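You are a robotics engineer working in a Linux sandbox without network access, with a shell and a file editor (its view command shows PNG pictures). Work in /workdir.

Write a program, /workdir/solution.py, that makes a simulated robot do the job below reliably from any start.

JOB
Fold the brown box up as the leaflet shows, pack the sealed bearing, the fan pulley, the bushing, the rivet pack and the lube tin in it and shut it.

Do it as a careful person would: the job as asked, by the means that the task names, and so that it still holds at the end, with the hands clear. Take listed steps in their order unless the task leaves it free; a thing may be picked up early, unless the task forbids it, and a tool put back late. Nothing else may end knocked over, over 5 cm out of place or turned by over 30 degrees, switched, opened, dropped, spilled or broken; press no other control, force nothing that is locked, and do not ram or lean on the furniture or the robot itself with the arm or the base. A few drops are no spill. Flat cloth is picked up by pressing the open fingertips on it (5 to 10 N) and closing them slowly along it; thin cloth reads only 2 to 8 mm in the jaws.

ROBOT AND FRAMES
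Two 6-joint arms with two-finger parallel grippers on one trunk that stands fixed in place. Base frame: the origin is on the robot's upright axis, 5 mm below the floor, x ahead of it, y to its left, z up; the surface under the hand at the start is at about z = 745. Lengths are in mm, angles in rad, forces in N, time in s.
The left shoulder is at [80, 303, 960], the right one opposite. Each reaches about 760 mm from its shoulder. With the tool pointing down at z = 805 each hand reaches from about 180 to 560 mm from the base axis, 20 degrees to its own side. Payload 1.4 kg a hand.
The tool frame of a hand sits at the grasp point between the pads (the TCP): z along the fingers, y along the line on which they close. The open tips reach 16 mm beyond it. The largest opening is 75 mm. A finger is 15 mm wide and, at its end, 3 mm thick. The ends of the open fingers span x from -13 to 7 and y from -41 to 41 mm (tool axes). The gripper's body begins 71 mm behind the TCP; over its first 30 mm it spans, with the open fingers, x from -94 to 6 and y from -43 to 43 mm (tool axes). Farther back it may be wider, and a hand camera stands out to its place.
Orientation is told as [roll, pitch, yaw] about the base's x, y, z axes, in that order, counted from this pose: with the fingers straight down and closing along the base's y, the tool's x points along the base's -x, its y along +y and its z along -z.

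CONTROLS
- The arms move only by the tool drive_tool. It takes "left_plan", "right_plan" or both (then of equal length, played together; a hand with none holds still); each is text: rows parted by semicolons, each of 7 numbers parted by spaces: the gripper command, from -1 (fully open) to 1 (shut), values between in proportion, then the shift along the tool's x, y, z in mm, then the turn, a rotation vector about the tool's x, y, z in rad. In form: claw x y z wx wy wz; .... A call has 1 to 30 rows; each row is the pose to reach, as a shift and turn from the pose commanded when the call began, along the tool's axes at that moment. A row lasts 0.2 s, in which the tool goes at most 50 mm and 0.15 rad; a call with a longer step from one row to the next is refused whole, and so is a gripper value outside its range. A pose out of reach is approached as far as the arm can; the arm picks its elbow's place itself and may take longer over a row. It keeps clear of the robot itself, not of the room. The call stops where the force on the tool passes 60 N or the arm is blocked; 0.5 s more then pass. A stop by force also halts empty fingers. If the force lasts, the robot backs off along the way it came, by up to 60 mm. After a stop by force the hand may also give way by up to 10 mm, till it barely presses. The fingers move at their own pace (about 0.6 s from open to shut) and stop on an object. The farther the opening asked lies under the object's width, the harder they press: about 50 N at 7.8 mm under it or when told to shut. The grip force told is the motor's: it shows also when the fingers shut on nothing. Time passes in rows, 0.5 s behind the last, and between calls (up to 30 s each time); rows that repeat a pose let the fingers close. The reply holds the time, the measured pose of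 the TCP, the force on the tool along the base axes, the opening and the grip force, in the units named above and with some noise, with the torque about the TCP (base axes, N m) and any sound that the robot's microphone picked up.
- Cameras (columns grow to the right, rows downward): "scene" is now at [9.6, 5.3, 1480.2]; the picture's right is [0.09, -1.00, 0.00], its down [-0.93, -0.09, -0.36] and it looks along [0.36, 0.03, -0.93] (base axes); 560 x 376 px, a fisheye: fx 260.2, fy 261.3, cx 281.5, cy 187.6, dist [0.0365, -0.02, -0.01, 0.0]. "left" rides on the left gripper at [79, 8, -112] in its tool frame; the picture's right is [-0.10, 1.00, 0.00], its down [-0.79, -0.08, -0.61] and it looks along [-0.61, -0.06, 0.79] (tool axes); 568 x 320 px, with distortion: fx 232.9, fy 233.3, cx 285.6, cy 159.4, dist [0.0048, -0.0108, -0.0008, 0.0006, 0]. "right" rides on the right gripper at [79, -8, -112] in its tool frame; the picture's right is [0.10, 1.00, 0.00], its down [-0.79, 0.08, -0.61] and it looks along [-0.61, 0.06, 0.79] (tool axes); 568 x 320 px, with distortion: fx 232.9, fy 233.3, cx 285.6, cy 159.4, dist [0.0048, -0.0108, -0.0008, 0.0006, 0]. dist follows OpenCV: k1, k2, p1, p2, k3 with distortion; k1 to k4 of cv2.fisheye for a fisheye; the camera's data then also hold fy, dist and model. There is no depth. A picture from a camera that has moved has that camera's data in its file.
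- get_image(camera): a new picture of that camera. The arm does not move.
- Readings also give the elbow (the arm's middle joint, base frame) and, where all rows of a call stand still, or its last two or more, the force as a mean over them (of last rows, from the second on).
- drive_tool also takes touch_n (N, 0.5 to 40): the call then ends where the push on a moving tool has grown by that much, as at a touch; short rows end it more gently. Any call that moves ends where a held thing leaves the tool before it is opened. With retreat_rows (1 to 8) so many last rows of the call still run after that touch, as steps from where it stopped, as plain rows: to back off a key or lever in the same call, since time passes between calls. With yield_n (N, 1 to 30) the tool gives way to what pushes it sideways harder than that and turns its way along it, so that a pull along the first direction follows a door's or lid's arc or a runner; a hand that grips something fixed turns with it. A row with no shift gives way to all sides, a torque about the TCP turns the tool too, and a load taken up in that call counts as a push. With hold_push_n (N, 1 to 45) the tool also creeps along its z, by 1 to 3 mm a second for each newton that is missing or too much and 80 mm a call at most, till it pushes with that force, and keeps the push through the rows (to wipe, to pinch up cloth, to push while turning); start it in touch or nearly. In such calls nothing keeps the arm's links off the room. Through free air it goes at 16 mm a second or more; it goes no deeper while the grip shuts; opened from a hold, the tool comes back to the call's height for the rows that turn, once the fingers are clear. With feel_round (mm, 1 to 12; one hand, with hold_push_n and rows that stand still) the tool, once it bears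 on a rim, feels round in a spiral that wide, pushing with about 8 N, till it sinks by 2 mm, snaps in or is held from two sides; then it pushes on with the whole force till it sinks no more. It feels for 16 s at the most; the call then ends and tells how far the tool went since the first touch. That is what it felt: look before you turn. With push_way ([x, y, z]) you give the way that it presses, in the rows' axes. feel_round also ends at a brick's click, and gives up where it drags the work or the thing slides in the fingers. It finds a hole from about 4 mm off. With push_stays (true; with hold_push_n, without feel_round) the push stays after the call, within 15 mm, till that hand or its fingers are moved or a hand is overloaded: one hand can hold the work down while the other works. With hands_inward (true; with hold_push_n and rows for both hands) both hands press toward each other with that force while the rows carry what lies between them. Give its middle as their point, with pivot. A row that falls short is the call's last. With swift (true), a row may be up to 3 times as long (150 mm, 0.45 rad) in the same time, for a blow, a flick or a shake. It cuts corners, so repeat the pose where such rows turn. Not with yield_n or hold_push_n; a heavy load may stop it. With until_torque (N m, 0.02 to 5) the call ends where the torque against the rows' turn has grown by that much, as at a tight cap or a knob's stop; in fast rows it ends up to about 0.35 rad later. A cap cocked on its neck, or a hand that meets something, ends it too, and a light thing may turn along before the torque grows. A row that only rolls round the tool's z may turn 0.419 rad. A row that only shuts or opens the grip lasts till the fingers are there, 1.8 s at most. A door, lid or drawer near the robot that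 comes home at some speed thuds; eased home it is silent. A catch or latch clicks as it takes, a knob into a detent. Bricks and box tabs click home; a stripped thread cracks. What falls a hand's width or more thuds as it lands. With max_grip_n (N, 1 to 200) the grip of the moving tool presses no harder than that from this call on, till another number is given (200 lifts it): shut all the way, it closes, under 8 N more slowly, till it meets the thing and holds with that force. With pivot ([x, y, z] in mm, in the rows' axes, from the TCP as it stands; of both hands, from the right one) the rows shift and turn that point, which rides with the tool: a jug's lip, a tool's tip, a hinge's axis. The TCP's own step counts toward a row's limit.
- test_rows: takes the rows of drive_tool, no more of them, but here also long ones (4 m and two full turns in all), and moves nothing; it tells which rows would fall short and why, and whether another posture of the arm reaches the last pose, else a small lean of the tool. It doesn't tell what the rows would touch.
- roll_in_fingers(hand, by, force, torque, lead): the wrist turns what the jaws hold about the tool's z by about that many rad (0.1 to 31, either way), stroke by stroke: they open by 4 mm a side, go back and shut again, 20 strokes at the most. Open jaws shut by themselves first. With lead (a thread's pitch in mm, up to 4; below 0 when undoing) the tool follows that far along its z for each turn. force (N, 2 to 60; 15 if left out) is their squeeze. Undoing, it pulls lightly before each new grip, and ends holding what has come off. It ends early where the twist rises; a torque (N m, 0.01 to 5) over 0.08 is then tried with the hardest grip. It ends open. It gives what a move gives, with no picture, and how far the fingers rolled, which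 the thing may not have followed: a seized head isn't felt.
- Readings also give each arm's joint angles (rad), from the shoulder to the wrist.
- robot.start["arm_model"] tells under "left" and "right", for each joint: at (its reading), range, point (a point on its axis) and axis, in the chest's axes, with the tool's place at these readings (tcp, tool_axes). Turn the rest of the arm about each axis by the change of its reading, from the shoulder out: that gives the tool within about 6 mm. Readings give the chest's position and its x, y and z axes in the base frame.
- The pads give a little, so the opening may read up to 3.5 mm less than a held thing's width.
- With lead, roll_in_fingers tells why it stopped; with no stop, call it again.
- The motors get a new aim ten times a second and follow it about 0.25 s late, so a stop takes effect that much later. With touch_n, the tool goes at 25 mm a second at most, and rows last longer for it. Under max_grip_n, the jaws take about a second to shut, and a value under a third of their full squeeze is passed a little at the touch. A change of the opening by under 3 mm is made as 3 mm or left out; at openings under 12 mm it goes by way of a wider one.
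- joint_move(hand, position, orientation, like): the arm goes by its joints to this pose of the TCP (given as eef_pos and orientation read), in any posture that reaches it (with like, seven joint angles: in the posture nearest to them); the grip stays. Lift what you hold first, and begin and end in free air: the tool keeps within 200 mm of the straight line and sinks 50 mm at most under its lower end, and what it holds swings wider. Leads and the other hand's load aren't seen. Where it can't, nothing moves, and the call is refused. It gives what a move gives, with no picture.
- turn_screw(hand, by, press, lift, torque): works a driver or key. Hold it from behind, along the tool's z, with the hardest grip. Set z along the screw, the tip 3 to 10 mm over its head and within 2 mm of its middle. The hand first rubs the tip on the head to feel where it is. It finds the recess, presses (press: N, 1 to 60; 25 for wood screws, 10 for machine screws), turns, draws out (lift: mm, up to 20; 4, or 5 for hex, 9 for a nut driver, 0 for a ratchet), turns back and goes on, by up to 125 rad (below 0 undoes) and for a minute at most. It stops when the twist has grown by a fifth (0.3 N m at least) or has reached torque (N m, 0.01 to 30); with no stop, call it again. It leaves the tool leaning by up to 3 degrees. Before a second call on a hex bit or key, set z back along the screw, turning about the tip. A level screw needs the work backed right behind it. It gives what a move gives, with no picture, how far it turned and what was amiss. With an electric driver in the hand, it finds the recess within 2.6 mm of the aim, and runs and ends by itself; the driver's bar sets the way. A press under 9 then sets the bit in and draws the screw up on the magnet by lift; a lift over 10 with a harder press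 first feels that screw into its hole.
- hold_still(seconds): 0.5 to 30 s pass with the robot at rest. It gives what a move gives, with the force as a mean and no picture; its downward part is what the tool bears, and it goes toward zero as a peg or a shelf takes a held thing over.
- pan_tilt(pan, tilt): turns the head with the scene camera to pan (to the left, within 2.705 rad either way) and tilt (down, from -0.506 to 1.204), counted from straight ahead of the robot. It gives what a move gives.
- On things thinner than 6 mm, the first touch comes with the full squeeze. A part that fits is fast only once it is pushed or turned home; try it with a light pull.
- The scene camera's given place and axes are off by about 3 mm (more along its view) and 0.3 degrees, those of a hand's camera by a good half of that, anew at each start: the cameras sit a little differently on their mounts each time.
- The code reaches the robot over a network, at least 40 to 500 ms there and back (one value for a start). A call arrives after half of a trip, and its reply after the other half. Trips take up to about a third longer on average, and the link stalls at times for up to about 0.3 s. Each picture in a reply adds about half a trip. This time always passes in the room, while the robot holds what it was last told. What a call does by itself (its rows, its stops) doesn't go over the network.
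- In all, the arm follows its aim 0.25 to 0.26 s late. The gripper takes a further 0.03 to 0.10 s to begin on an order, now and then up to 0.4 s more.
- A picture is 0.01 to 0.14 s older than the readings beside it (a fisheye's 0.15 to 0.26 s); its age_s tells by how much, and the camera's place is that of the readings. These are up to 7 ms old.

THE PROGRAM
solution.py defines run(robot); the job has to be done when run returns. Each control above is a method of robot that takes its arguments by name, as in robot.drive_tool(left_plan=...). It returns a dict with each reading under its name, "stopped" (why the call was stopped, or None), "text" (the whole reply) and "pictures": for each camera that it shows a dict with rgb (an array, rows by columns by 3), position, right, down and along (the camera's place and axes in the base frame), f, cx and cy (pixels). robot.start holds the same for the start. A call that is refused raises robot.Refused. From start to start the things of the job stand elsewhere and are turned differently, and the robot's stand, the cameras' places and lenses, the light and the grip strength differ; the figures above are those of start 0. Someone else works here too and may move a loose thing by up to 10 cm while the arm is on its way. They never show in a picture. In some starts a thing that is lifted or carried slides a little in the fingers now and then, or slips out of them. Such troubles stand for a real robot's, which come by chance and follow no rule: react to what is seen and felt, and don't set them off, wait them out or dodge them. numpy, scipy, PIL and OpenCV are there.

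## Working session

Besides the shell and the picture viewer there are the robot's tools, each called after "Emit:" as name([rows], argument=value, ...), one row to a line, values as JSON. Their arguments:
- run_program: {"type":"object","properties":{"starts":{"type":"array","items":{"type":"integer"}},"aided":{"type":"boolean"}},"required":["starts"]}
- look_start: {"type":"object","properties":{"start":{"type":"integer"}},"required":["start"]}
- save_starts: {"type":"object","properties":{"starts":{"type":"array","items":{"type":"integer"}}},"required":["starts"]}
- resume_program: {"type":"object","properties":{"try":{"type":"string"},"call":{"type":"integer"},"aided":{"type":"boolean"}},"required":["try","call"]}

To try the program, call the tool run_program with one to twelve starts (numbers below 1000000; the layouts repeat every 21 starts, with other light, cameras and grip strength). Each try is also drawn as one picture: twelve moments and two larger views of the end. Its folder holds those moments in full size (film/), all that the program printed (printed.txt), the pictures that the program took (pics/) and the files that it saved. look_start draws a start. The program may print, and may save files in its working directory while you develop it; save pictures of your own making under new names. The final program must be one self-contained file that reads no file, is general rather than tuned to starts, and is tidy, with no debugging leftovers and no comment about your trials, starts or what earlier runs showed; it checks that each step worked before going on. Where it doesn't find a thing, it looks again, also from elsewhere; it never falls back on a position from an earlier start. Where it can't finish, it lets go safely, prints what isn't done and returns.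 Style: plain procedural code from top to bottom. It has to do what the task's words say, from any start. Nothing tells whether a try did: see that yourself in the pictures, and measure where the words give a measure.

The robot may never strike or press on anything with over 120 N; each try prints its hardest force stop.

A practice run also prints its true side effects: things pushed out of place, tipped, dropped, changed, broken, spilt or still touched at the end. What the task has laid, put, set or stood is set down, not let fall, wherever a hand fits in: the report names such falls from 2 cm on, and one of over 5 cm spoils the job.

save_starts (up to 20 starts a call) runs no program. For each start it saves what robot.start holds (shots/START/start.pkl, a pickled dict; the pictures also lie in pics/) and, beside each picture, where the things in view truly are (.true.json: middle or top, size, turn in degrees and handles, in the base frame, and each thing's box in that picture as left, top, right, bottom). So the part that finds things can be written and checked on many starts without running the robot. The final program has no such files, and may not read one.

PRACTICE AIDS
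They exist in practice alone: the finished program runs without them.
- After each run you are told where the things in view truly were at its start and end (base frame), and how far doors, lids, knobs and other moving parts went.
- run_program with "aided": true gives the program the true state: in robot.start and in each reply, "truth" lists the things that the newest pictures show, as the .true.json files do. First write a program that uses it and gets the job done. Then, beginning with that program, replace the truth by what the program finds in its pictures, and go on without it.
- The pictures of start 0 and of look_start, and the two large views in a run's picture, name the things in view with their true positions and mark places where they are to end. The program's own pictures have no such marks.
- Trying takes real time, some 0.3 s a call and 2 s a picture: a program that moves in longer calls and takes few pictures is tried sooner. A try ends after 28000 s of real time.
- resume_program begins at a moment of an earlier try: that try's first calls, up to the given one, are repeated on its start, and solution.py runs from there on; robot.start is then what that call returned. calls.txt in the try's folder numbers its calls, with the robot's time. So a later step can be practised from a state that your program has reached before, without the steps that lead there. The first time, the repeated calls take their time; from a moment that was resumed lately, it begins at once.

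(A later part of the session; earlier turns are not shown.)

```bash
cd /workdir && ls && wc -l src/*.py && cat mkworlds.py && cat dry.py && nproc
```

```text
__pycache__
brief.py
build.py
cal0.py
cal1.py
data.py
dev.py
dry.py
ed.py
ev2.pkl
ev2.py
evparts.py
exp.py
exp_lid.py
exp_shut.py
final.py
flat0.py
geo.py
kin.py
lg.py
mkparts.py
mkworlds.py
mont.py
old
parts.pkl
parts.py
pics
rec.py
relook.py
runs
shots
solution.py
src
start0
stub.py
sync.py
t1.py
t10.py
t2.py
t3.py
t4.py
t5.py
t6.py
t7.py
t8.py
t9.py
tab.py
tips.py
top.py
v
worlds
    77 src/a_base.py
   135 src/b_arm.py
   119 src/c_box.py
   169 src/d_room.py
   245 src/e_move.py
   272 src/f_see.py
   214 src/g_find.py
   224 src/g_look.py
   298 src/h_carry.py
   214 src/i_work.py
   455 src/j_fold.py
    92 src/k_run.py
  2514 total
"""worlds/N.pkl: furniture from pictures, things from truth"""
from data import *
import dev
os.makedirs('worlds',exist_ok=True)
for d in sorted(glob.glob('runs/04[6-9]*')+glob.glob('runs/05*')):
    i=int(d.split('start')[1])%21
    if os.path.exists(f'worlds/{i}.pkl'): continue
    _,T0=shot(i); V=[]
    for n,v,T in run_views(d):
        V.append(v)
        if len(V)==2: break
    T={**T0,**T}; b=T['brown box']; world.x[BOX]=*b['centre'],b['yaw']*DEG
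    print(i,end=' '); find_furniture(*room_map(V))
    world.parts={n:SimpleNamespace(name=n,centre=vec(*T[n]['centre'][:2],table_height()+PARTS[n][0][2]/2),size=PARTS[n][0],yaw=T[n]['yaw']*DEG) for n in NAMES}
    world.doubts,world.mistakes,world.packed,world.tray_ready={},[],set(),False
    world.unmovable=set(); vars(world).pop('open_view',0)
    open(f'worlds/{i}.pkl','wb').write(dump())
"""kinematic dry run of the whole job on a layout: catches coding and planning errors"""
import sys,time,traceback,pickle,numpy as np,copy
import dev
from dev import *
class Fake:
    n=0;t=0;note={}
    class Refused(Exception):pass
def send(arms,commands,**o):
    Fake.n+=1;Fake.t+=len(commands)*.2+.9
    for k,a in enumerate(arms):
        a.command,a.gap=commands[-1,k,:6],commands[-1,k,6]; a.q=getattr(a,'_read',a.command); a.read_p=chain(a,a.q)[0]
        near=[p.size[1] for p in world.parts.values() if norm(p.centre-tool_pose(a)[0])<25]+([a.load.size[1]] if a.load else [])
        a.read_gap=max([a.gap,9*(angle_of('front wall')>.6)]+near); a.read_grip=10
    return len(commands)
pc=dev.plan_commands
def plan(arm,*a):
    p=pc(arm,*a); arm._read=p.read; return p
def nop(*a,**k): return [0]
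rh=dev.lock_hem
def roll(*a): rh(*a); world.locked=True
def setup(i):
    dev.plan_commands=plan; dev.send_rows=send
    for f in('call','show','look','take_view','scan_table','checkpoint','hem_state','wait'): setattr(dev,f,nop)
    dev.look_for=lambda a,p,r:copy.copy(p); dev.lock_hem=roll
    undump(open(f'worlds/{i}.pkl','rb').read()); world.robot=Fake(); world.unmovable=set(); world.last={}
    s=np.sign(np.cos(world.x[69])); world.front_arm=world.arms[int(s>0)]; world.work_pose=vec(435,-120*s,(90-93*s)*DEG)
    for a in world.arms: a.q=a.command=REST_JOINTS.copy(); a.aim=here(a); a.limits[1,0]=-.58
if __name__=='__main__':
  verbose='-v' in sys.argv
  for i in [a for a in sys.argv[1:] if a[0]!='-']:
    setup(int(i)); Fake.n=0; o=[]; t0=time.time()
    def lg(*a):
        if verbose: out(*a)
        elif a[0]=='plan': o.append('%s%.1f'%(a[2],a[-1]))
        elif a[0]=='slide': o.append('@%d,%d,%d'%tuple(a[1]))
        elif a[0] in('park','pack'): o.append(a[0]+':'+a[1][0]+a[2]+('' if a[0]=='park' or in_box(a[4][:3]) else '~'))
        elif a[0]=='carry' and a[1]>95: o.append('^%d'%a[1])
        elif a[0]=='choose' and 'draw' in a[1]: o.append('drag')
    dev.log=lg; dev.print=lambda *a:(o.append('!'+a[0]) if '!'+a[0] not in o else 0) if not verbose else print(*a)
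    try:
        if '-p' in sys.argv: undump(open(f'worlds/{i}_fold_lid.pkl','rb').read())
        for f in (fold_tray,fold_front,fold_lid,pack_parts,shut_box)[3*('-p' in sys.argv):]: f(); o.append('|'); open(f'worlds/{i}_{f.__name__}.pkl','wb').write(dump())
    except Exception as e: o.append('EXC %r %s'%(e,[f'{f.name}:{f.lineno}' for f in traceback.extract_tb(e.__traceback__)[-3:]] if not isinstance(e,Failed) else ''))
    print(i,*o,'calls',Fake.n,'cpu %d'%(time.time()-t0),flush=True)
2
```

```bash
cd /workdir && cat src/k_run.py src/i_work.py
```

```text
# ---------------------------------------------------------------- the job

def let_go():
    """Set down what a hand still holds, and take both hands out of the way."""
    for arm in world.arms:
        if not at_rest(arm):
            arm.aim, held, arm.load = here(arm), arm.load and arm.read_gap > 20, None
            if held:
                move(arm, shifted(arm.aim, (table_height() + 20 - arm.aim[0][2]) * EZ), step=5)
            grip(arm, min(arm.read_gap + 16, 75), 20)
            backs = [shifted(arm.aim, 45 * EZ - length * arm.aim[1][:, 2]) for length in (20, 60)]
            if arm.aim[0][2] < table_height() + 150:
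                move(arm, max(backs, key=lambda point: min(joint_margin(arm, true_joints_for(arm, *point[:2])), 0.1)))
    doubt_all()
    for arm in sorted(world.arms, key=lambda arm: -arm.read_p[2]):
        rest(arm)


def achieve(what, done, action, tries=6):
    """Repeat an action till it is seen to have worked."""
    for _ in range(tries):
        if done():
            return
        checkpoint(what)  # DEV
        try:
            action()
        except Failed as trouble:
            print("%s: %s" % (what, trouble))
            log("TROUBLE", trouble)  # DEV
            let_go()
            take_stock()
    if not done():
        raise Failed("could not " + what)


def fold(name, least, action):
    achieve("fold the " + name, lambda: angle_of(name) > least * DEG, action)


def fold_tray():
    world.work_pose[0] = 410
    for name in sorted(WALLS[:2], key=lambda name: -plan_hands(pinch_task(name, 48, 31 * DEG), None, (), [])[0]):
        fold(name, 72, lambda: fold_panel(name, 142 * DEG))
    for name in FRONT_EARS:
        fold(name, 70, lambda: fold_ear(name, 147 * DEG))
    for name in ("left back ear", "right back ear"):
        fold(name, 76, lambda: fold_ear(name, (110 if angle_of(name) < 40 * DEG else 162) * DEG))


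def fold_front():
    world.work_pose[0] = 435
    achieve("lift the inner wall", lambda: angle_of(*FRONT) > 12 * DEG, lift_inner_wall)
    fold("front wall", 30, raise_front)
    achieve("lock the inner wall", lambda: world.locked and angle_of("front wall") > 75 * DEG, roll_hem, 9)


def fold_lid():
    for name in ("left wing", "right wing"):
        fold(name, 84, lambda: fold_panel(name, 160 * DEG))
    fold("flap", 48, lambda: fold_panel("flap", 100 * DEG))
    achieve("lift the lid", lambda: angle_of("back wall", "lid") > 14 * DEG, lift_lid)
    achieve("raise the back wall", lambda: angle_of("back wall", "lid") > 42 * DEG, raise_back)


def pack_parts():
    world.work_pose += vec(-10, -20 * world.front_arm.side, 20 * DEG * world.front_arm.side)
    place_for_shutting(3)
    world.tray_ready = True
    for name in sorted(PARTS, key=lambda name: (name != "bushing",
                                                -norm(world.parts[name].centre - world.front_arm.shoulder))):
        achieve("pack the " + name, lambda: name in world.packed, lambda: pack(name), 9)


def shut_box():
    achieve("shut the lid", lambda: angle_of("back wall", "lid") > 170 * DEG, shut_lid)


def run(robot):
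    begin(robot)
    steps = [("finding the things", survey), ("folding the sides and ears", fold_tray),
             ("folding the front wall", fold_front), ("folding the back wall and lid", fold_lid),
             ("packing the parts", pack_parts), ("shutting the box", shut_box)]
    try:
        while steps:
            steps[0][1]()
            steps.pop(0)
    except (Failed, robot.Refused) as trouble:
        print("Stopped, %s. Not done: %s." % (trouble, ", ".join(name for name, _ in steps)))
        try:
            let_go()
        except (Failed, robot.Refused) as more:
            print("The hands are not fully clear:", more)
# ---------------------------------------------------------------- placing the box and the hands

HOLD_GAP = 60.0
GOOD_RATING = 2.6
PITCHES = np.arange(-20, 41, 10) * DEG


def holding(spots, press):
    """The task of pressing both fingertips on flat card, at one of these places in the box frame."""
    def keys(x, y, heading, pitch):
        point = place(box_point(x, y, CARD / 2), hand_axes(blend(EX, EY, heading), pitch),
                      fingertip(0, pitch), HOLD_GAP, -press * EZ)
        return [shifted(point, 70 * EZ), shifted(point, 0), point]

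    options = [(*spot, heading, pitch) for spot, heading, pitch
               in product(spots, np.arange(0, 360, 30) * DEG, vec(-20, 15, 35) * DEG)]
    return options, keys, lambda x, y, *_: spots[x, y]


def swept_blocks(arm, points):
    return [ball for p, R, _, _ in points for ball in arm_blocks(arm, true_joints_for(arm, p, R))]


def plan_hands(task, helping, moving, parts):
    """The best rating, arm and options for a task and for the other hand's task that helps it."""
    best = 0, None, None, None
    for rating, arm, option in ranked(*task, blocks=parts, touched=card_blocks(moving), count=5):
        if not helping:
            return rating, arm, option, None
        if best[0] > rating - 0.1:
            break
        keys = task[1](*option)
        guarded = [ball for p, R, gap, force in keys
                   for ball in guard_blocks(arm, true_joints_for(arm, p, R), gap, force)]
        blocks = parts + card_blocks(flat_panels()) + swept_blocks(arm, keys)
        for second, _, help_option in ranked(*helping, [other(arm)], blocks, guarded=guarded):
            both = max(min(rating, second) + 0.2 * (rating + second - 6), 0.01)
            if both > best[0]:
                best = both, arm, option, help_option
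    return best


def pose_change(start, end):
    return np.concatenate([(end - start)[..., :2], wrap(end - start)[..., 2:]], -1)


def pose_distance(start, end):
    return norm(pose_change(start, end) * [1, 0.7, 170])


def card_on_way(poses, count):
    """Points of the card at so many stages of a slide to each of these poses."""
    stages = world.x[POSE] + np.linspace(0, pose_change(world.x[POSE], poses), count)
    origin, R = box_pose()
    points = (card_points(world.x, SLAB_POINTS[::4], SLAB_PANEL[::4]) - origin) @ R
    return points @ turn(EZ, -stages[..., 2]) + (stages * [1, 1, 0] + origin * EZ)[..., None, :]


def slide_effort():
    """What a slide costs; it is more trouble with a flat or a laden box."""
    return 3 if not upright_walls() else 1 if world.packed else 0.3


def reachable_poses(pull):
    """The present pose and those that the box can be slid to, each with a cost that pulls toward the work pose."""
    poses = world.work_pose + vec(*product(range(-150, 121, 25), range(-320, 321, 40), np.arange(-50, 51, 10) * DEG))
    points = card_on_way(poses, 4)
    room = distance(points, fixed_blocks()).min(-1)
    overhang = (off_table(points[-1]) * (points[-1, ..., 2] < table_height() + 6)).max(-1)
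    usable = (room.min(0) > np.minimum(room[0], 20) - 2) & (room[-1] > 20) & (overhang < 30)
    in_way = sum((norm(points[1:, usable] - world.parts[name].centre).min((0, 2)) < 52)
                 * (20 if name in world.unmovable else 0.1) for name in loose_parts())
    poses, efforts = np.vstack([world.x[POSE], poses[usable]]), np.full(usable.sum(), slide_effort())
    return poses, pull * pose_distance(poses, world.work_pose) / 200 + np.r_[0, in_way + efforts]


def best_pose(tasks, rating_here, pull):
    """Where the box had best be for one hand's task or for both hands' tasks."""
    poses, costs = reachable_poses(pull)
    shapes = [(*stack([keys(*option) for option in options])[:2], vec(*[cost(*option) for option in options]))
              for options, keys, cost in tasks]

    def in_reach(pose, arm, p, R, option_costs):
        change, origin = pose_change(poses[0], pose), box_pose()[0]
        turning = turn(EZ, change[2])
        ease = joint_ease(arm, true_joints_for(arm, (p - origin) @ turning.T + origin + change * [1, 1, 0],
                                               turning @ R))
        return ((2 + np.minimum(ease, 1) - option_costs) * (ease > 0)).max()

    hopes, best, best_value, trials = GOOD_RATING - costs, poses[0], -9, 0
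    while trials < 30 and hopes.max() > best_value + 0.02:
        k = hopes.argmax()
        reach = vec(*[[in_reach(poses[k], arm, *shape) for arm in world.arms] for shape in shapes])
        bound = np.minimum(reach[0], reach[1:, ::-1].min(0, initial=3)).max()
        if bound > 0 and bound - costs[k] < hopes[k] - 0.01:
            hopes[k] = bound - costs[k]
            continue
        if bound > 0:
            world.x[POSE] = poses[k]
            rating, trials = min(rating_here(), GOOD_RATING), trials + 1
            world.x[POSE] = poses[0]
            if rating > 0 and rating - costs[k] > best_value:
                best, best_value = poses[k], rating - costs[k]
            hopes = np.minimum(hopes, max(rating, 1.5) + pose_distance(poses, poses[k]) / 60 - costs)
        hopes[k] = -np.inf
    return best


def upright_walls():
    return [name for name in WALLS if angle_of(name) > 70 * DEG]


def slide_box(pose):
    """Take the box to this x, y and yaw: by an upright wall or, while it has none, by pressing on its floor."""
    start, origin, walls = world.x[POSE], box_pose()[0].copy(), upright_walls()
    change = pose_change(start, pose)

    def at(option, share, held=True):
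        wall, along, flip, pitch = option
        if walls:
            angle = angle_of(walls[wall])
            p, R, gap, force = crease_point(walls[wall], option[1:], 0, polar(26, angle), angle - 88 * DEG,
                                            0.0 if held else 26.0)
        else:
            p, R, gap, force = crease_point(WALLS[wall], option[1:], 0, (-100, CARD / 2), 0.0, 75.0, (0, -12 * held))
        turning = turn(EZ, share * change[2])
        return origin + share * change * [1, 1, 0] + turning @ (p - origin), turning @ R, gap, force

    def keys(*option):
        return [shifted(at(option, 0, False), 55 * EZ)] + [at(option, share) for share in (0, 0.5, 1)]

    options = [(wall, *option) for wall in range(len(walls or WALLS)) for option in crease_options((-45, 0, 45))]
    arm, option = choose("slide the box", options, keys, lambda _, *option: crease_cost(*option),
                         blocks=part_blocks(*world.packed), touched=card_blocks(FRONT))
    travel(arm, keys(*option)[0])
    move(arm, at(option, 0, False), step=10, free=True)
    move(arm, at(option, 0), hold=4, max_grip_n=25)
    move(arm, *[at(option, share) for share in np.linspace(0, 1, 7)[1:]], step=10, hold=2, free=bool(walls))
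    move(arm, at(option, 1, False), hold=3)
    move_box(start + change)
    move(arm, shifted(arm.aim, 40 * EZ), shifted(arm.aim, 70 * EZ, 75.0), step=12)
    leave(arm)


def place_box(tasks, rating_here, pull=1.0):
    for _ in range(4):
        pose = best_pose(tasks, rating_here, pull)
        if pose_distance(world.x[POSE], pose) < 8:
            break
        log("slide", pose * [1, 1, 1 / DEG])  # DEV
        if make_room([block(point, (0, 0, 0), pad=15) for point in card_on_way(pose, 4)[1:].reshape(-1, 3)]):
            slide_box(pose)


def plan_work(what, task, helping=None, moving=()):
    """The arm and the options for a task and its helping task, with the parts that hinder them put aside."""
    unhindered, arm, option, _ = plan_hands(task, helping, moving, [])
    plan = plan_hands(task, helping, moving, part_blocks())
    if plan[0] < min(unhindered, GOOD_RATING) - 0.2:
        make_room(swept_blocks(arm, task[1](*option)))
        plan = plan_hands(task, helping, moving, part_blocks())
    if not plan[0]:
        raise Failed("the arms have no room to " + what)
    log("plan", what, plan[1].hand[0], np.round(plan[2], 1).tolist(), np.round(plan[3] or [], 1).tolist(), round(plan[0] - 2, 2))  # DEV
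    return plan[1:]


def take_places(what, task, helping=None, moving=()):
    """Place the box for a task, put the helping hand in its place and bring the other to its start."""
    place_box([task, helping] if helping else [task], lambda: plan_hands(task, helping, moving, [])[0])
    arm, option, help_option = plan_work(what, task, helping, moving)
    if helping:
        first, *others = helping[1](*help_option)
        travel(other(arm), first)
        move(other(arm), *others)
    travel(arm, task[1](*option)[0])
    look(arm)
    return arm, option


def work(arm, points, step=6.0, **options):
    """Follow a path while the holding hand leans against its sideways force."""
    path, holder = through(arm.aim, points, step), other(arm)
    p, R, gap, force = holder.aim
    leaning = [(p, R, gap, np.r_[-0.8 * point[3][:2], force[2:]]) for point in path]
    play_joints([track(arm, path), track(holder, leaning)], **options)
    arm.aim, holder.aim = path[-1], leaning[-1]


def bend(arm, points, stride=5):
    """Work along points a few at a time, and adjust their forces by how far the hand lags or leads."""
    effort = 1.0
    efforts = []  # DEV
    for first in range(0, len(points), stride):
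        work(arm, [(p, R, gap, force * np.repeat((effort, 1), 3))
                   for p, R, gap, force in points[first:first + stride]], 9)
        q = true_joints(arm)
        push = joint_loads(arm, q, arm.aim[3])[1]
        lag = push @ (true_joints_for(arm, *arm.aim[:2]) - q) / (push @ (push / STIFFNESS) + 0.02)
        efforts.append("%.1f %s" % (effort * (1 + lag), trs(world.last)))  # DEV
        effort = np.clip(effort * (1 + 0.7 * lag), 0.4, 1.8)
    log(" | ".join(efforts))  # DEV


def leave(arm):
    """Take both hands away from the box."""
    rest(arm)
    holder = other(arm)
    if not at_rest(holder):
        move(holder, shifted(holder.aim, 0), shifted(holder.aim, 70 * EZ), step=20)
        rest(holder)
    take_stock()
```

```bash
cd /workdir && sed -i "s#glob.glob('runs/05\*'))#glob.glob('runs/05*')+glob.glob('runs/06[67]*'))#" mkworlds.py && timeout 500 python mkworlds.py 2>&1 | tail -15; ls worlds | grep -v _ | tr '\n' ' '; ls runs | tail -20 | tr '\n' ' '
```

```text
18 leaflet 0.86 [626. 32.] table 8 144 712 -672 1240
11 leaflet 0.85 [770. 228.] table 5 304 728 -600 1248
12 leaflet 0.84 [750. -92.] table -3 288 720 -576 1248
14 leaflet 0.88 [750. 104.] table -1 248 720 -600 1248
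15 leaflet 0.78 [570. -68.] table -13 168 720 -504 1256
16 leaflet 0.79 [698. 152.] table 14 296 728 -744 1256
17 leaflet 0.86 [742. -220.] table -13 288 728 -720 1248
20 leaflet 0.81 [714. -116.] table 6 264 720 -712 1240
0.pkl 1.pkl 10.pkl 11.pkl 12.pkl 13.pkl 14.pkl 15.pkl 16.pkl 17.pkl 18.pkl 19.pkl 2.pkl 20.pkl 3.pkl 4.pkl 5.pkl 6.pkl 7.pkl 8.pkl 9.pkl 058_start39 059_start39 060_start39 061_start39 062_start39 063_start39 064_start39 065_start39 066_start32 066_start33 066_start39 066_start43 066_start49 067_start33 067_start35 067_start36 067_start37 067_start38 067_start41 067_start43 
```

```bash
cd /workdir && export OMP_NUM_THREADS=1 OPENBLAS_NUM_THREADS=1 && (python dry.py 7 & python dry.py 10; wait) 2>&1 | tail
```

```text
10 r0.6 r0.5 r1.0 r1.0 @485,-360,6 r0.7 r1.0 r0.4 @410,-320,-23 r0.9 | r1.0 @460,-120,-43 !fold the front wall: the arms have no room to raise the front wall EXC Failed('could not fold the front wall')  calls 156 cpu 42
7 r1.0 @410,-120,-3 park:rl r0.6 r1.0 r1.0 r0.4 l0.8 l0.1 r0.4 | r1.0 r0.7 r0.7 | l0.8 l0.5 l1.0 l0.4 l-0.1 | @425,-100,-23 pack:br ^121 pack:rl ^121 pack:ll pack:fr pack:sr | | calls 391 cpu 99
```

```bash
cd /workdir && cat src/j_fold.py
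```

```text
# ---------------------------------------------------------------- folding

SET = 0.59                      # the share of a fold that stays when it has been held for some seconds
PINCH_PRESS = 33.0


def crease_point(name, option, finger, spot, roll, gap, force=(0, 0)):
    """The jaws lie across a crease, with the tip of the outer (1) or inner (-1) finger at a spot.

    The spot and the force are counted outward and upward from the crease; the roll leans the hand inward.
    """
    along, flip, pitch = option
    hinge, axis, outward, up = hinge_frame(name)
    R = turn(axis, roll) @ hand_axes(flip * outward, pitch)
    return place(hinge + along * axis + spot[0] * outward + spot[1] * up, R,
                 fingertip(finger * flip * gap / 2, pitch), gap, force[0] * outward + force[1] * up)


def crease_options(alongs, *more):
    return list(product(alongs, (1, -1), PITCHES, *more))


def crease_cost(along, flip, pitch, roll=-0.35):
    return abs(along) / 200 + abs(pitch - 0.2) / 2 + abs(roll + 0.35) / 2


def polar(radius, angle):
    return radius * vec(np.cos(angle), np.sin(angle))


def pinch_point(name, option, anchor, roll, gap, press=0.0, order=None, push=0.0):
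    """The inner fingertip stands this far inside a crease, and the hand is rolled about it."""
    p, R, _, force = crease_point(name, option, -1, (-anchor, CARD / 2), roll, gap, (-push, -press))
    return p, R, order or gap, force


def pinch_task(name, width, roll):
    def keys(*option):
        return [shifted(pinch_point(name, option, 67 - width, 15 * DEG, 75), 55 * EZ),
                pinch_point(name, option, 67 - width, 0, 75, PINCH_PRESS),
                pinch_point(name, option, 67 - width, roll, 65, PINCH_PRESS - 4),
                pinch_point(name, option, 45, 28 * DEG, 25, PINCH_PRESS - 4)]

    return crease_options((-25, 0, 25)), keys, crease_cost


def pinch(arm, name, option, width, start, angle, roll):
    """One stroke toward an angle: one fingertip pins the card while the other carries the panel's edge over.

    Returns the angle that the stroke should have reached.
    """
    anchor = min(67 - width * np.cos(start), 48)
    drop = np.clip(7 - width * np.sin(start), -2, 3.2)

    def at(*arguments):
        return pinch_point(name, option, anchor, *arguments)

    rolls = np.linspace(0, roll, 8)[1:]
    slants = np.arcsin(np.minimum(np.sin(start) + anchor / width * np.sin(rolls), 0.995))
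    gaps = anchor * np.cos(rolls) + width * np.cos(slants)
    least = anchor * np.cos(roll) + max(width * np.cos(angle - roll), 2) + 1
    tilt = -drop / 75
    move(arm, shifted(at(0, 75), 45 * EZ), shifted(at(tilt, 75), 8 * EZ), step=10, free=True)
    move(arm, *[at(tilt, 75, press) for press in (0, 4, PINCH_PRESS)], step=3)
    for _ in range(3):
        short = drop + 75 * option[1] * tool_pose(arm)[1][2, 1]
        if short < 1.4 or drop < 0:
            break
        log("short %.1f" % short)  # DEV
        tilt -= (short - 0.6) / 75
        move(arm, at(tilt, 75, PINCH_PRESS))
    first = grip(arm, 45, 10)
    if start < 12 * DEG:
        # Only friction lifts a flat edge, so the arm adds to the squeeze till the crease has given way.
        first, press = min(first, gaps[0]), PINCH_PRESS + world.edge_push - 3
        move(arm, at(tilt, first, press, 45, world.edge_push))
        move(arm, *[at(now, first, press, 45, world.edge_push) for now in (tilt / 2, 0, 0, *rolls[:3])],
             step=5, max_grip_n=12 + 1.2 * world.edge_push)
        show(arm, "edge %s" % [first, arm.read_gap, arm.read_grip], fingertip(-option[1] * arm.read_gap / 2, option[2]))  # DEV
        if arm.read_gap < 49 and arm.read_grip < 3:
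            world.edge_push = min(world.edge_push + 3, 12)
        rolls, gaps = rolls[3:], gaps[3:]
    move(arm, *[at(now, gap, PINCH_PRESS, max(gap - 14, least), world.edge_push / 3) for now, gap in zip(rolls, gaps)],
         step=8, hold=2, max_grip_n=15 if start < 12 * DEG else 11)
    if anchor > 37 and angle > roll + np.pi / 2:
        gap = (anchor * np.sin(angle) + CARD / 2 * (1 + np.cos(angle))) / np.sin(angle - roll)
        move(arm, at(roll, gap, PINCH_PRESS, gap - 2), step=3, hold=2, max_grip_n=25)
        reached = angle
    else:
        reached = min(roll + slants[-1], angle)
    if reached == angle:
        wait(8)
    show(arm, "pinch %.0f %s want %.0f" % (anchor, [first, arm.read_gap], reached / DEG), fingertip(-option[1] * arm.read_gap / 2, option[2]))  # DEV
    move(arm, at(roll - 3 * DEG, 75, 20), at(roll - 11 * DEG, 75, 3), shifted(at(15 * DEG, 75), 6 * EZ), step=5)
    move(arm, shifted(at(15 * DEG, 75), 55 * EZ), free=True)
    return reached


def fold_panel(name, angle):
    """Fold a panel to an angle, stroke by stroke."""
    width = PANELS[name].width * world.x[SIZE]
    arm, option = take_places("fold the " + name, pinch_task(name, width, 31 * DEG))
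    pose = world.x[POSE]
    for _ in range(8):
        reached = pinch(arm, name, option, width, angle_of(name), angle, 31 * DEG)
        expect(name, reached * (SET if reached == angle else 0.5))
        look(arm)
        if reached == angle or pose_distance(pose, world.x[POSE]) > 25:
            break
    world.full_strokes += [name] * (reached == angle)
    if world.full_strokes.count(name) > 1 and angle_of(name) > SET * angle / 2:
        world.x[crease(name)] = SET * angle         # seen edge-on, an upright panel shows its angle poorly
    leave(arm)


def lift_inner_wall():
    arm, option = take_places("lift the inner wall", pinch_task("wall top", 53, 42 * DEG))
    expect("inner wall", 0.5 * pinch(arm, "wall top", option, 53, front_angles()[1], 75 * DEG, 42 * DEG))
    look(arm)
    leave(arm)


EAR_SPOTS = {(x, y): 0.2 * (y < 0) for x in (-50, 0, 50) for y in (-155, 200, 280)}


def fold_ear(name, angle):
    """Take an ear loosely between the jaws from above and twist it round its crease, with its side wall upright."""
    side = PANELS[name].parent
    start, first_side = angle_of(name), angle_of(side)

    def at(option, now, gap=8.0, side_angle=np.pi / 2):
        flip, lean, heading = option
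        hinge, axis, outward, inward = hinge_frame(name, with_angles({side: side_angle}))
        along = blend(outward, inward, now)
        R = turn(blend(EX, EY, heading), lean) @ hand_axes(flip * unit(cross(along, EZ)))
        return place(hinge + 37 * along, R, vec(-8, 0, 16), gap + 20 * abs(R[:, 1] @ axis))

    def keys(*option):
        first = at(option, start, 30, first_side)
        return [shifted(first, 55 * EZ), first] + [at(option, now) for now in np.linspace(start, angle, 4)[1:]]

    options = list(product((1, -1), vec(0, 7, 14, 20) * DEG, np.arange(-150, -29, 30) * DEG))
    arm, option = take_places("fold the " + name, (options, keys, lambda _, lean, __: 2 * lean),
                              holding(EAR_SPOTS, 18), [name])
    move(arm, keys(*option)[1], at(option, start), step=10, hold=1, free=True, max_grip_n=40)
    work(arm, [at(option, now) for now in np.linspace(start, angle, 19)], 14)
    show(arm, "ear", vec(-8, 0, 16))  # DEV
    wait(7)
    stays = SET * (angle - 5 * DEG)
    work(arm, [at(option, now, gap) for now, gap in np.linspace((angle, 8), (stays, 36), 8)[1:]], 16)
    move(arm, shifted(arm.aim, 40 * EZ), shifted(arm.aim, 60 * EZ, 75))
    expect(name, stays)
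    expect(side, 79 * DEG, 5 * DEG)
    look(arm)
    leave(arm)


def front_angles():
    wall, top, inner = (world.x[crease(name)] for name in FRONT)
    return wall, top + inner


FLOOR_SPOTS = {(x, y): abs(x) / 400 + 0.25 * (y > 90) for x in (-30, 0, 30) for y in (25, 50, 70, 115)}


def raise_front():
    """Take the lifted inner wall between the pads and carry it up till the front wall stands."""
    wall, hem = front_angles()

    def at(option, wall, gap=0.0, pull=0.0):
        slope = 48 * DEG + wall / 2
        return crease_point("front wall", option, 1, polar(55, wall) + polar(27, slope), slope - np.pi / 2, gap,
                            polar(pull, wall + np.pi / 2))

    def under(option, away):
        slope = max(wall + hem, 50 * DEG)
        edge = polar(55, wall) + polar(46, wall + hem) - (0, CARD / 2)
        spot = edge - polar(min((edge[1] - 1) / np.sin(slope), 22), slope) + away
        return crease_point("front wall", option, 1, spot, slope - np.pi / 2, 36)

    def keys(*option):
        return [under(option, (35, 45)), under(option, (2, 0)), at(option, 60 * DEG, 40),
                at(option, 90 * DEG)]

    arm, option = take_places("raise the front wall", (crease_options((-25, 0, 25)), keys, crease_cost),
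                              holding(FLOOR_SPOTS, 25), FRONT)
    move(arm, under(option, (24, 1)), step=10, free=True)
    move(arm, under(option, (1, 0)), step=5)
    show(arm, "under", fingertip(option[1] * 18, option[2]))  # DEV
    work(arm, between(arm.aim, at(option, wall), 8), max_grip_n=30, hold=2)
    show(arm, "clamp %s" % arm.read_gap, fingertip(0, option[2]))  # DEV
    bend(arm, [at(option, now, pull=3.5) for now in np.linspace(wall + 0.1, 90 * DEG, 15)])
    wait(7)
    work(arm, [at(option, now * DEG) for now in (80, 70, 60)], 12)
    grip(arm, 40, 30)
    move(arm, shifted(arm.aim, 45 * EZ, 75))
    expect("front wall", 48 * DEG)
    expect("inner wall", hem)
    look(arm)
    leave(arm)


HEM_ROLL = -28 * DEG
RAIL, RAIL_PITCH = vec(-84, 0, -66), -28 * DEG      # the gripper's far rail, and the pitch that sets it on a wall


def hem_push(option, wall, hem, effort=1.0, away=(0, 0)):
    """The inner fingertip pushes on the inner wall, and the outer finger is just outside the front wall."""
    slope = (wall + hem) / DEG
    spot = polar(55, wall) + polar(35, wall + hem) + polar(CARD / 2, wall + hem - np.pi / 2) + away
    gap = np.interp(slope, (180, 200), (42, 35))
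    force = effort * polar(np.interp(slope, (100, 170, 205), (1.5, 7, 12)), min(slope + 100, 270) * DEG)
    return crease_point("front wall", option, -1, spot, HEM_ROLL, gap, force)


def hem_squeeze(option, share):
    """The outer fingertip stays on the front wall while the jaws shut and the hand comes upright."""
    roll = (1 - share) * HEM_ROLL
    return crease_point("front wall", option, 1, (CARD / 2, 23), roll, 36 - 27 * share, polar(14, roll - np.pi / 2))


def hem_press(option, press, gap=0.0):
    """The jaws are round the doubled front wall, and the gripper's rail presses on its top."""
    p, R, _, force = crease_point("front wall", (*option[:2], RAIL_PITCH), 0, (-3.5, 17), 0.0, gap, (0, -press))
    return p, R, gap, np.r_[force[:3], RAIL]


def roll_hem():
    """Push the inner wall over the ears, squeeze it against the front wall and press its tabs home."""
    wall, hem = front_angles()

    def keys(*option):
        return [hem_push(option, wall, hem, 0, (15, lift)) for lift in (45, 5)] \
            + [hem_push(option, np.pi / 2, np.pi / 2), hem_squeeze(option, 1), hem_press(option, 50)]

    options = [(-flip * along, flip, pitch) for along, flip, pitch in crease_options((40, 55))]
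    arm, option = take_places("roll the inner wall over", (options, keys, lambda _, __, pitch: abs(pitch) / 2),
                              holding(FLOOR_SPOTS, 22), FRONT + FRONT_EARS)
    move(arm, keys(*option)[1], step=10, free=True, max_grip_n=200)
    hems = np.maximum(np.linspace(55 * DEG, 120 * DEG, 14), hem)
    work(arm, [hem_push(option, *state) for state in np.linspace((wall, hem, 0.5), (82 * DEG, hems[0], 1), 8)]
         + [hem_push(option, 85 * DEG, now) for now in hems], 9, hold=3)
    for effort in (1.4, 1.8):
        hem_state(arm, "down")  # DEV
        if tool_point(arm, fingertip(0, option[2]))[2] > box_point(0, 0, 35)[2]:
            work(arm, [hem_push(option, 85 * DEG, hems[-1], effort)], hold=4)
    hem_state(arm, "down")  # DEV
    squeezes = [hem_squeeze(option, share) for share in np.linspace(0, 1, 9)]
    work(arm, [(p, R, (gap - 4) * (gap > 16), force) for p, R, gap, force in squeezes], 4, hold=10)
    hem_state(arm, "squeeze")  # DEV
    if 5 < arm.read_gap < 21:
        lock_hem(arm, option)
    move(arm, shifted(arm.aim, 0))
    move(arm, shifted(arm.aim, 0, 40.0 if world.locked else 75.0), hold=2, max_grip_n=30)
    move(arm, shifted(arm.aim, 70 * EZ), step=10)
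    for name, angle in zip(FRONT + FRONT_EARS + WALLS[:2], (90, 82, 98, 90, 90, 89, 89) if world.locked else (50, 25, 72)):
        expect(name, angle * DEG, DEG if world.locked else 7 * DEG)
    leave(arm)


def lock_hem(arm, option):
    """Squeeze the walls together, ease the grip so that they can slide in it, and press till the tabs click."""
    clicks = world.clicks
    work(arm, [hem_press(option, 6)], 4, hold=2, max_grip_n=4)
    for _ in range(3):
        work(arm, [hem_press(option, 4)], hold=9, max_grip_n=200)
        hem_state(arm, "tight")  # DEV
        for force in (14, 26, 36, 45, 54, 54):
            work(arm, [hem_press(option, force)], hold=9, max_grip_n=4)
            hem_state(arm, "press %d" % force)  # DEV
            if world.clicks - clicks >= 2:
                world.locked = True
                return


def lid_angles():
    return vec(world.x[crease("back wall")], world.x[crease("lid")])


def lid_ridge(wall, lid):
    """Where the flap's crease is, counted from the back wall's crease."""
    return polar(48, wall) + polar(173, wall + lid)


TRAY_SPOTS = {(x, y): abs(x) / 200 for x in (-30, 0, 30) for y in (-40, -20, 0, 30)}


def lift_lid():
    """Lift the lid by its upright flap, so that a finger gets under it."""
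    flap, top = world.x[crease("flap")], 70 * DEG

    def at(option, slope, gap):
        roll = max(slope + flap - 92 * DEG, -40 * DEG)
        spot = lid_ridge(0.8 * slope, 0.2 * slope) + polar(18, slope + flap) + polar(min(gap / 2, 9), roll)
        return crease_point("back wall", option, 1, spot, roll, gap)

    def keys(*option):
        first = at(option, 0, 30)
        return [shifted(first, -55 * first[1][:, 2]), first, at(option, top, 0)]

    arm, option = take_places("lift the lid", (crease_options((-25, 0, 25)), keys, crease_cost),
                              holding(TRAY_SPOTS, 15), LID)
    move(arm, at(option, 0, 30), step=10, free=True)
    grip(arm, 0, 20)
    work(arm, [at(option, now, 0) for now in np.linspace(0, top, 10)], 15)
    wait(7)
    work(arm, [at(option, now, 0) for now in np.linspace(top, 0.35 * top, 6)], 15)
    grip(arm, 40, 20)
    move(arm, shifted(arm.aim, -50 * arm.aim[1][:, 2], 75))
    expect("back wall", 26 * DEG)
    expect("lid", 0, 3 * DEG)
    look(arm)
    leave(arm)


def lid_push(option, angles, away=0.0, force=(0, 0), gap=0.0):
    """A fingertip lies against the lid's outer face near the flap; the other one takes over as the lid sinks."""
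    along, twist, pitch = option
    hinge, axis, outward, up = hinge_frame("back wall")
    slope = np.sum(angles)
    lean = np.interp(slope / DEG, (20, 90), (36, 25)) * DEG
    spot = lid_ridge(*angles) - polar(26, max(slope, np.pi / 2 - lean)) + polar(CARD / 2 + away, slope - np.pi / 2)
    R = turn(axis, -lean - 17 * DEG * abs(np.sin(twist))) @ turn(outward, pitch) @ turn(EZ, twist) @ hand_axes(-axis)
    first, second = (vec(6 * np.cos(twist), side * np.sign(twist) * gap / 2, 16) for side in (1, -1))
    normal = blend(outward, up, slope - np.pi / 2)
    sunk = max(normal @ R @ (first - second), 0)
    tip = hinge + along * axis + spot[0] * outward + max(spot[1], 14) * up + sunk * normal
    return tip - R @ first, R, gap, np.r_[force[0] * outward + force[1] * up, second if sunk else first]


LID_OPTIONS = list(product((-20, 0, 20), vec(-90, -60, -30, 0, 30, 60, 90) * DEG, vec(-25, -12, 0, 12, 25) * DEG))


def lid_cost(along, _, pitch):
    return abs(along) / 100 + abs(pitch) / 2


def raise_back():
    """Push the lid up from behind till the back wall stands, and keep it there to set the creases."""
    start, end = np.minimum(lid_angles(), vec(20, 0) * DEG), vec(90, 25) * DEG

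    def keys(*option):
        first = lid_push(option, start, 12)
        return [shifted(first, 45 * hinge_frame("back wall")[2] + 15 * EZ), first,
                lid_push(option, end / 2), lid_push(option, end)]

    arm, option = take_places("raise the back wall", (LID_OPTIONS, keys, lid_cost), holding(TRAY_SPOTS, 15), LID)
    move(arm, keys(*option)[1], step=10, free=True)
    work(arm, [lid_push(option, now) for now in np.r_[np.linspace(start, (end[0], 15 * DEG), 14), [end]]], 14)
    wait(9)
    work(arm, [lid_push(option, now) for now in np.linspace(end, 0.4 * end, 8)], 25)
    move(arm, shifted(arm.aim, 60 * hinge_frame("back wall")[2]))
    expect("back wall", 48 * DEG)
    expect("lid", 11 * DEG, 4 * DEG)
    leave(arm)


def straddle(option, slope, ahead, depth, force=(0, 0), gap=58.0, finger=1, slid=0.0):
    """The inner fingertip lies on the sloping lid; the outer one is this far ahead of its end and under its face."""
    tilt = np.arcsin(depth / gap)
    spot = (slid - 183, 48) + polar(173 + ahead, slope * DEG) + polar(CARD / 2 - depth, slope * DEG + np.pi / 2)
    if finger < 0:
        spot = spot - polar(gap, slope * DEG - tilt)
    return crease_point("front wall", option, finger, spot, slope * DEG - tilt, gap, force)


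def front_stop(option, away=0.0, height=30.0):
    """The shut fingers stand against the outside of the front wall."""
    return crease_point("front wall", option, 0, (5 + away, height), -38 * DEG, 0.0)


def back_stop(option, away=0.0, force=(0, 0), height=27.0):
    """The shut fingers lean against the top of the back wall."""
    hinge, axis, outward, up = hinge_frame("back wall")
    R = turn(axis, -7 * DEG) @ turn(outward, option[2]) @ hand_axes(-np.sign(option[1]) * outward)
    return place(hinge + (10 + away) * outward + (height + 20) * up, R, vec(-6, 0, -4), 0.0,
                 force[0] * outward + force[1] * up)


OVER = vec(90, 45) * DEG


def swing_keys(*option):
    first = lid_push(option, np.minimum(lid_angles(), vec(45, 8) * DEG), 20, gap=55)
    return [shifted(first, 45 * hinge_frame("back wall")[2]), first, lid_push(option, OVER, gap=55),
            lid_push(option, vec(90, 62) * DEG, gap=55), back_stop(option, 0, (-9, -5))]


def tuck_keys(*option):
    return [front_stop(option, 30, 70), front_stop(option), straddle(option, 42, 32, 24),
            straddle(option, 12, -10, 30, (-8, -2)), straddle(option, 0, 12, -8, (0, -14), 75, -1)]


SWING = [option for option in LID_OPTIONS if abs(option[1]) > 1], swing_keys, lid_cost
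TUCK = crease_options([0]), tuck_keys, crease_cost


def plan_shutting(parts):
    """The rating, arm and option for the hand in front of the box, and those for the hand behind it."""
    return [(ranked(*task, [arm], parts, card_blocks(LID)) or [(0, arm, None)])[0]
            for task, arm in ((TUCK, world.front_arm), (SWING, other(world.front_arm)))]


def place_for_shutting(pull):
    place_box([TUCK, SWING], lambda: min(plan[0] for plan in plan_shutting([])), pull)


def shut_lid():
    """Swing the lid over, bend its flap in behind the front wall and press it home."""
    def both(front_points, back_points, rows):
        paths = [[point for a, b in zip([arm.aim] + points, points) for point in between(a, b, rows)]
                 for arm, points in ((front, front_points), (back, back_points))]
        room = 0 if front.in_step and back.in_step else 16 * hinge_frame("back wall")[2]    # they came too close
        play_joints([track(front, paths[0]), track(back, [(p + room, *others) for p, *others in paths[1]])])
        front.aim, back.aim = front_points[-1], back_points[-1]
        show(front, "f", fingertip(grasp[1] * front.read_gap / 2, grasp[2])); show(back, " b", back.aim[3][3:]); take_view(front)  # DEV

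    place_for_shutting(0.3)
    (_, front, grasp), (_, back, option) = plan_shutting(part_blocks())
    if not (grasp and option):
        raise Failed("the arms have no room to shut the lid")
    log("plan shut", np.round(grasp, 1), np.round(option, 1))  # DEV
    start = np.minimum(lid_angles(), vec(45, 8) * DEG)
    travel(front, front_stop(grasp, 30, 70))
    move(front, front_stop(grasp), max_grip_n=40)
    travel(back, swing_keys(*option)[0])
    look(back)
    move(back, swing_keys(*option)[1], step=10, free=True)
    move(back, *[lid_push(option, now, gap=55) for now in np.linspace(start, OVER, 8)[1:]],
         lid_push(option, vec(90, 62) * DEG, 0, (0, -2), 55), step=14)
    expect("back wall", 85 * DEG, 3 * DEG)
    expect("lid", 62 * DEG)
    look(back)
    move(front, front_stop(grasp, 30), front_stop(grasp, 35, 150), straddle(grasp, 42, 32, 30), step=20)
    move(front, straddle(grasp, 21, 32, 24, (0, -1), finger=-1), step=8)
    show(front, "on", fingertip(grasp[1] * 29, grasp[2]))  # DEV
    move(back, shifted(back.aim, 25 * EZ + 20 * hinge_frame("back wall")[2]), back_stop(option, 40, height=80),
         back_stop(option, 25), step=15)
    expect("lid", 72 * DEG)
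    look(front)
    both([front.aim], [back_stop(option, -3, (-2, -1))], 5)
    both([straddle(grasp, 21, 14, 25, (-2, -2), slid=6), straddle(grasp, 21, -10, 30, (-8, -3), slid=12)],
         [back_stop(option, -6, (-4, -3)), back_stop(option, -12, (-10, -5))], 5)
    both([straddle(grasp, 11, -10, 30, (-8, -3), slid=14)], [back_stop(option, -14, (-10, -5))], 5)
    both([straddle(grasp, 7, -2, 18, (-7, -8), 62, slid=14), straddle(grasp, 0, 12, -8, (0, -14), 75, -1, slid=14)],
         [back_stop(option, -14, (-9, -5)), back_stop(option, -14, (-4, -5))], 5)
    wait(8)
    both([shifted(front.aim, 0), shifted(front.aim, 50 * EZ)], [back.aim, back.aim], 5)
    move(back, back_stop(option, -14), back_stop(option, 30), back_stop(option, 40, height=80), step=6)
    for name in LID[:2]:
        expect(name, np.pi / 2)
    expect("flap", 85 * DEG)
    leave(back)
```

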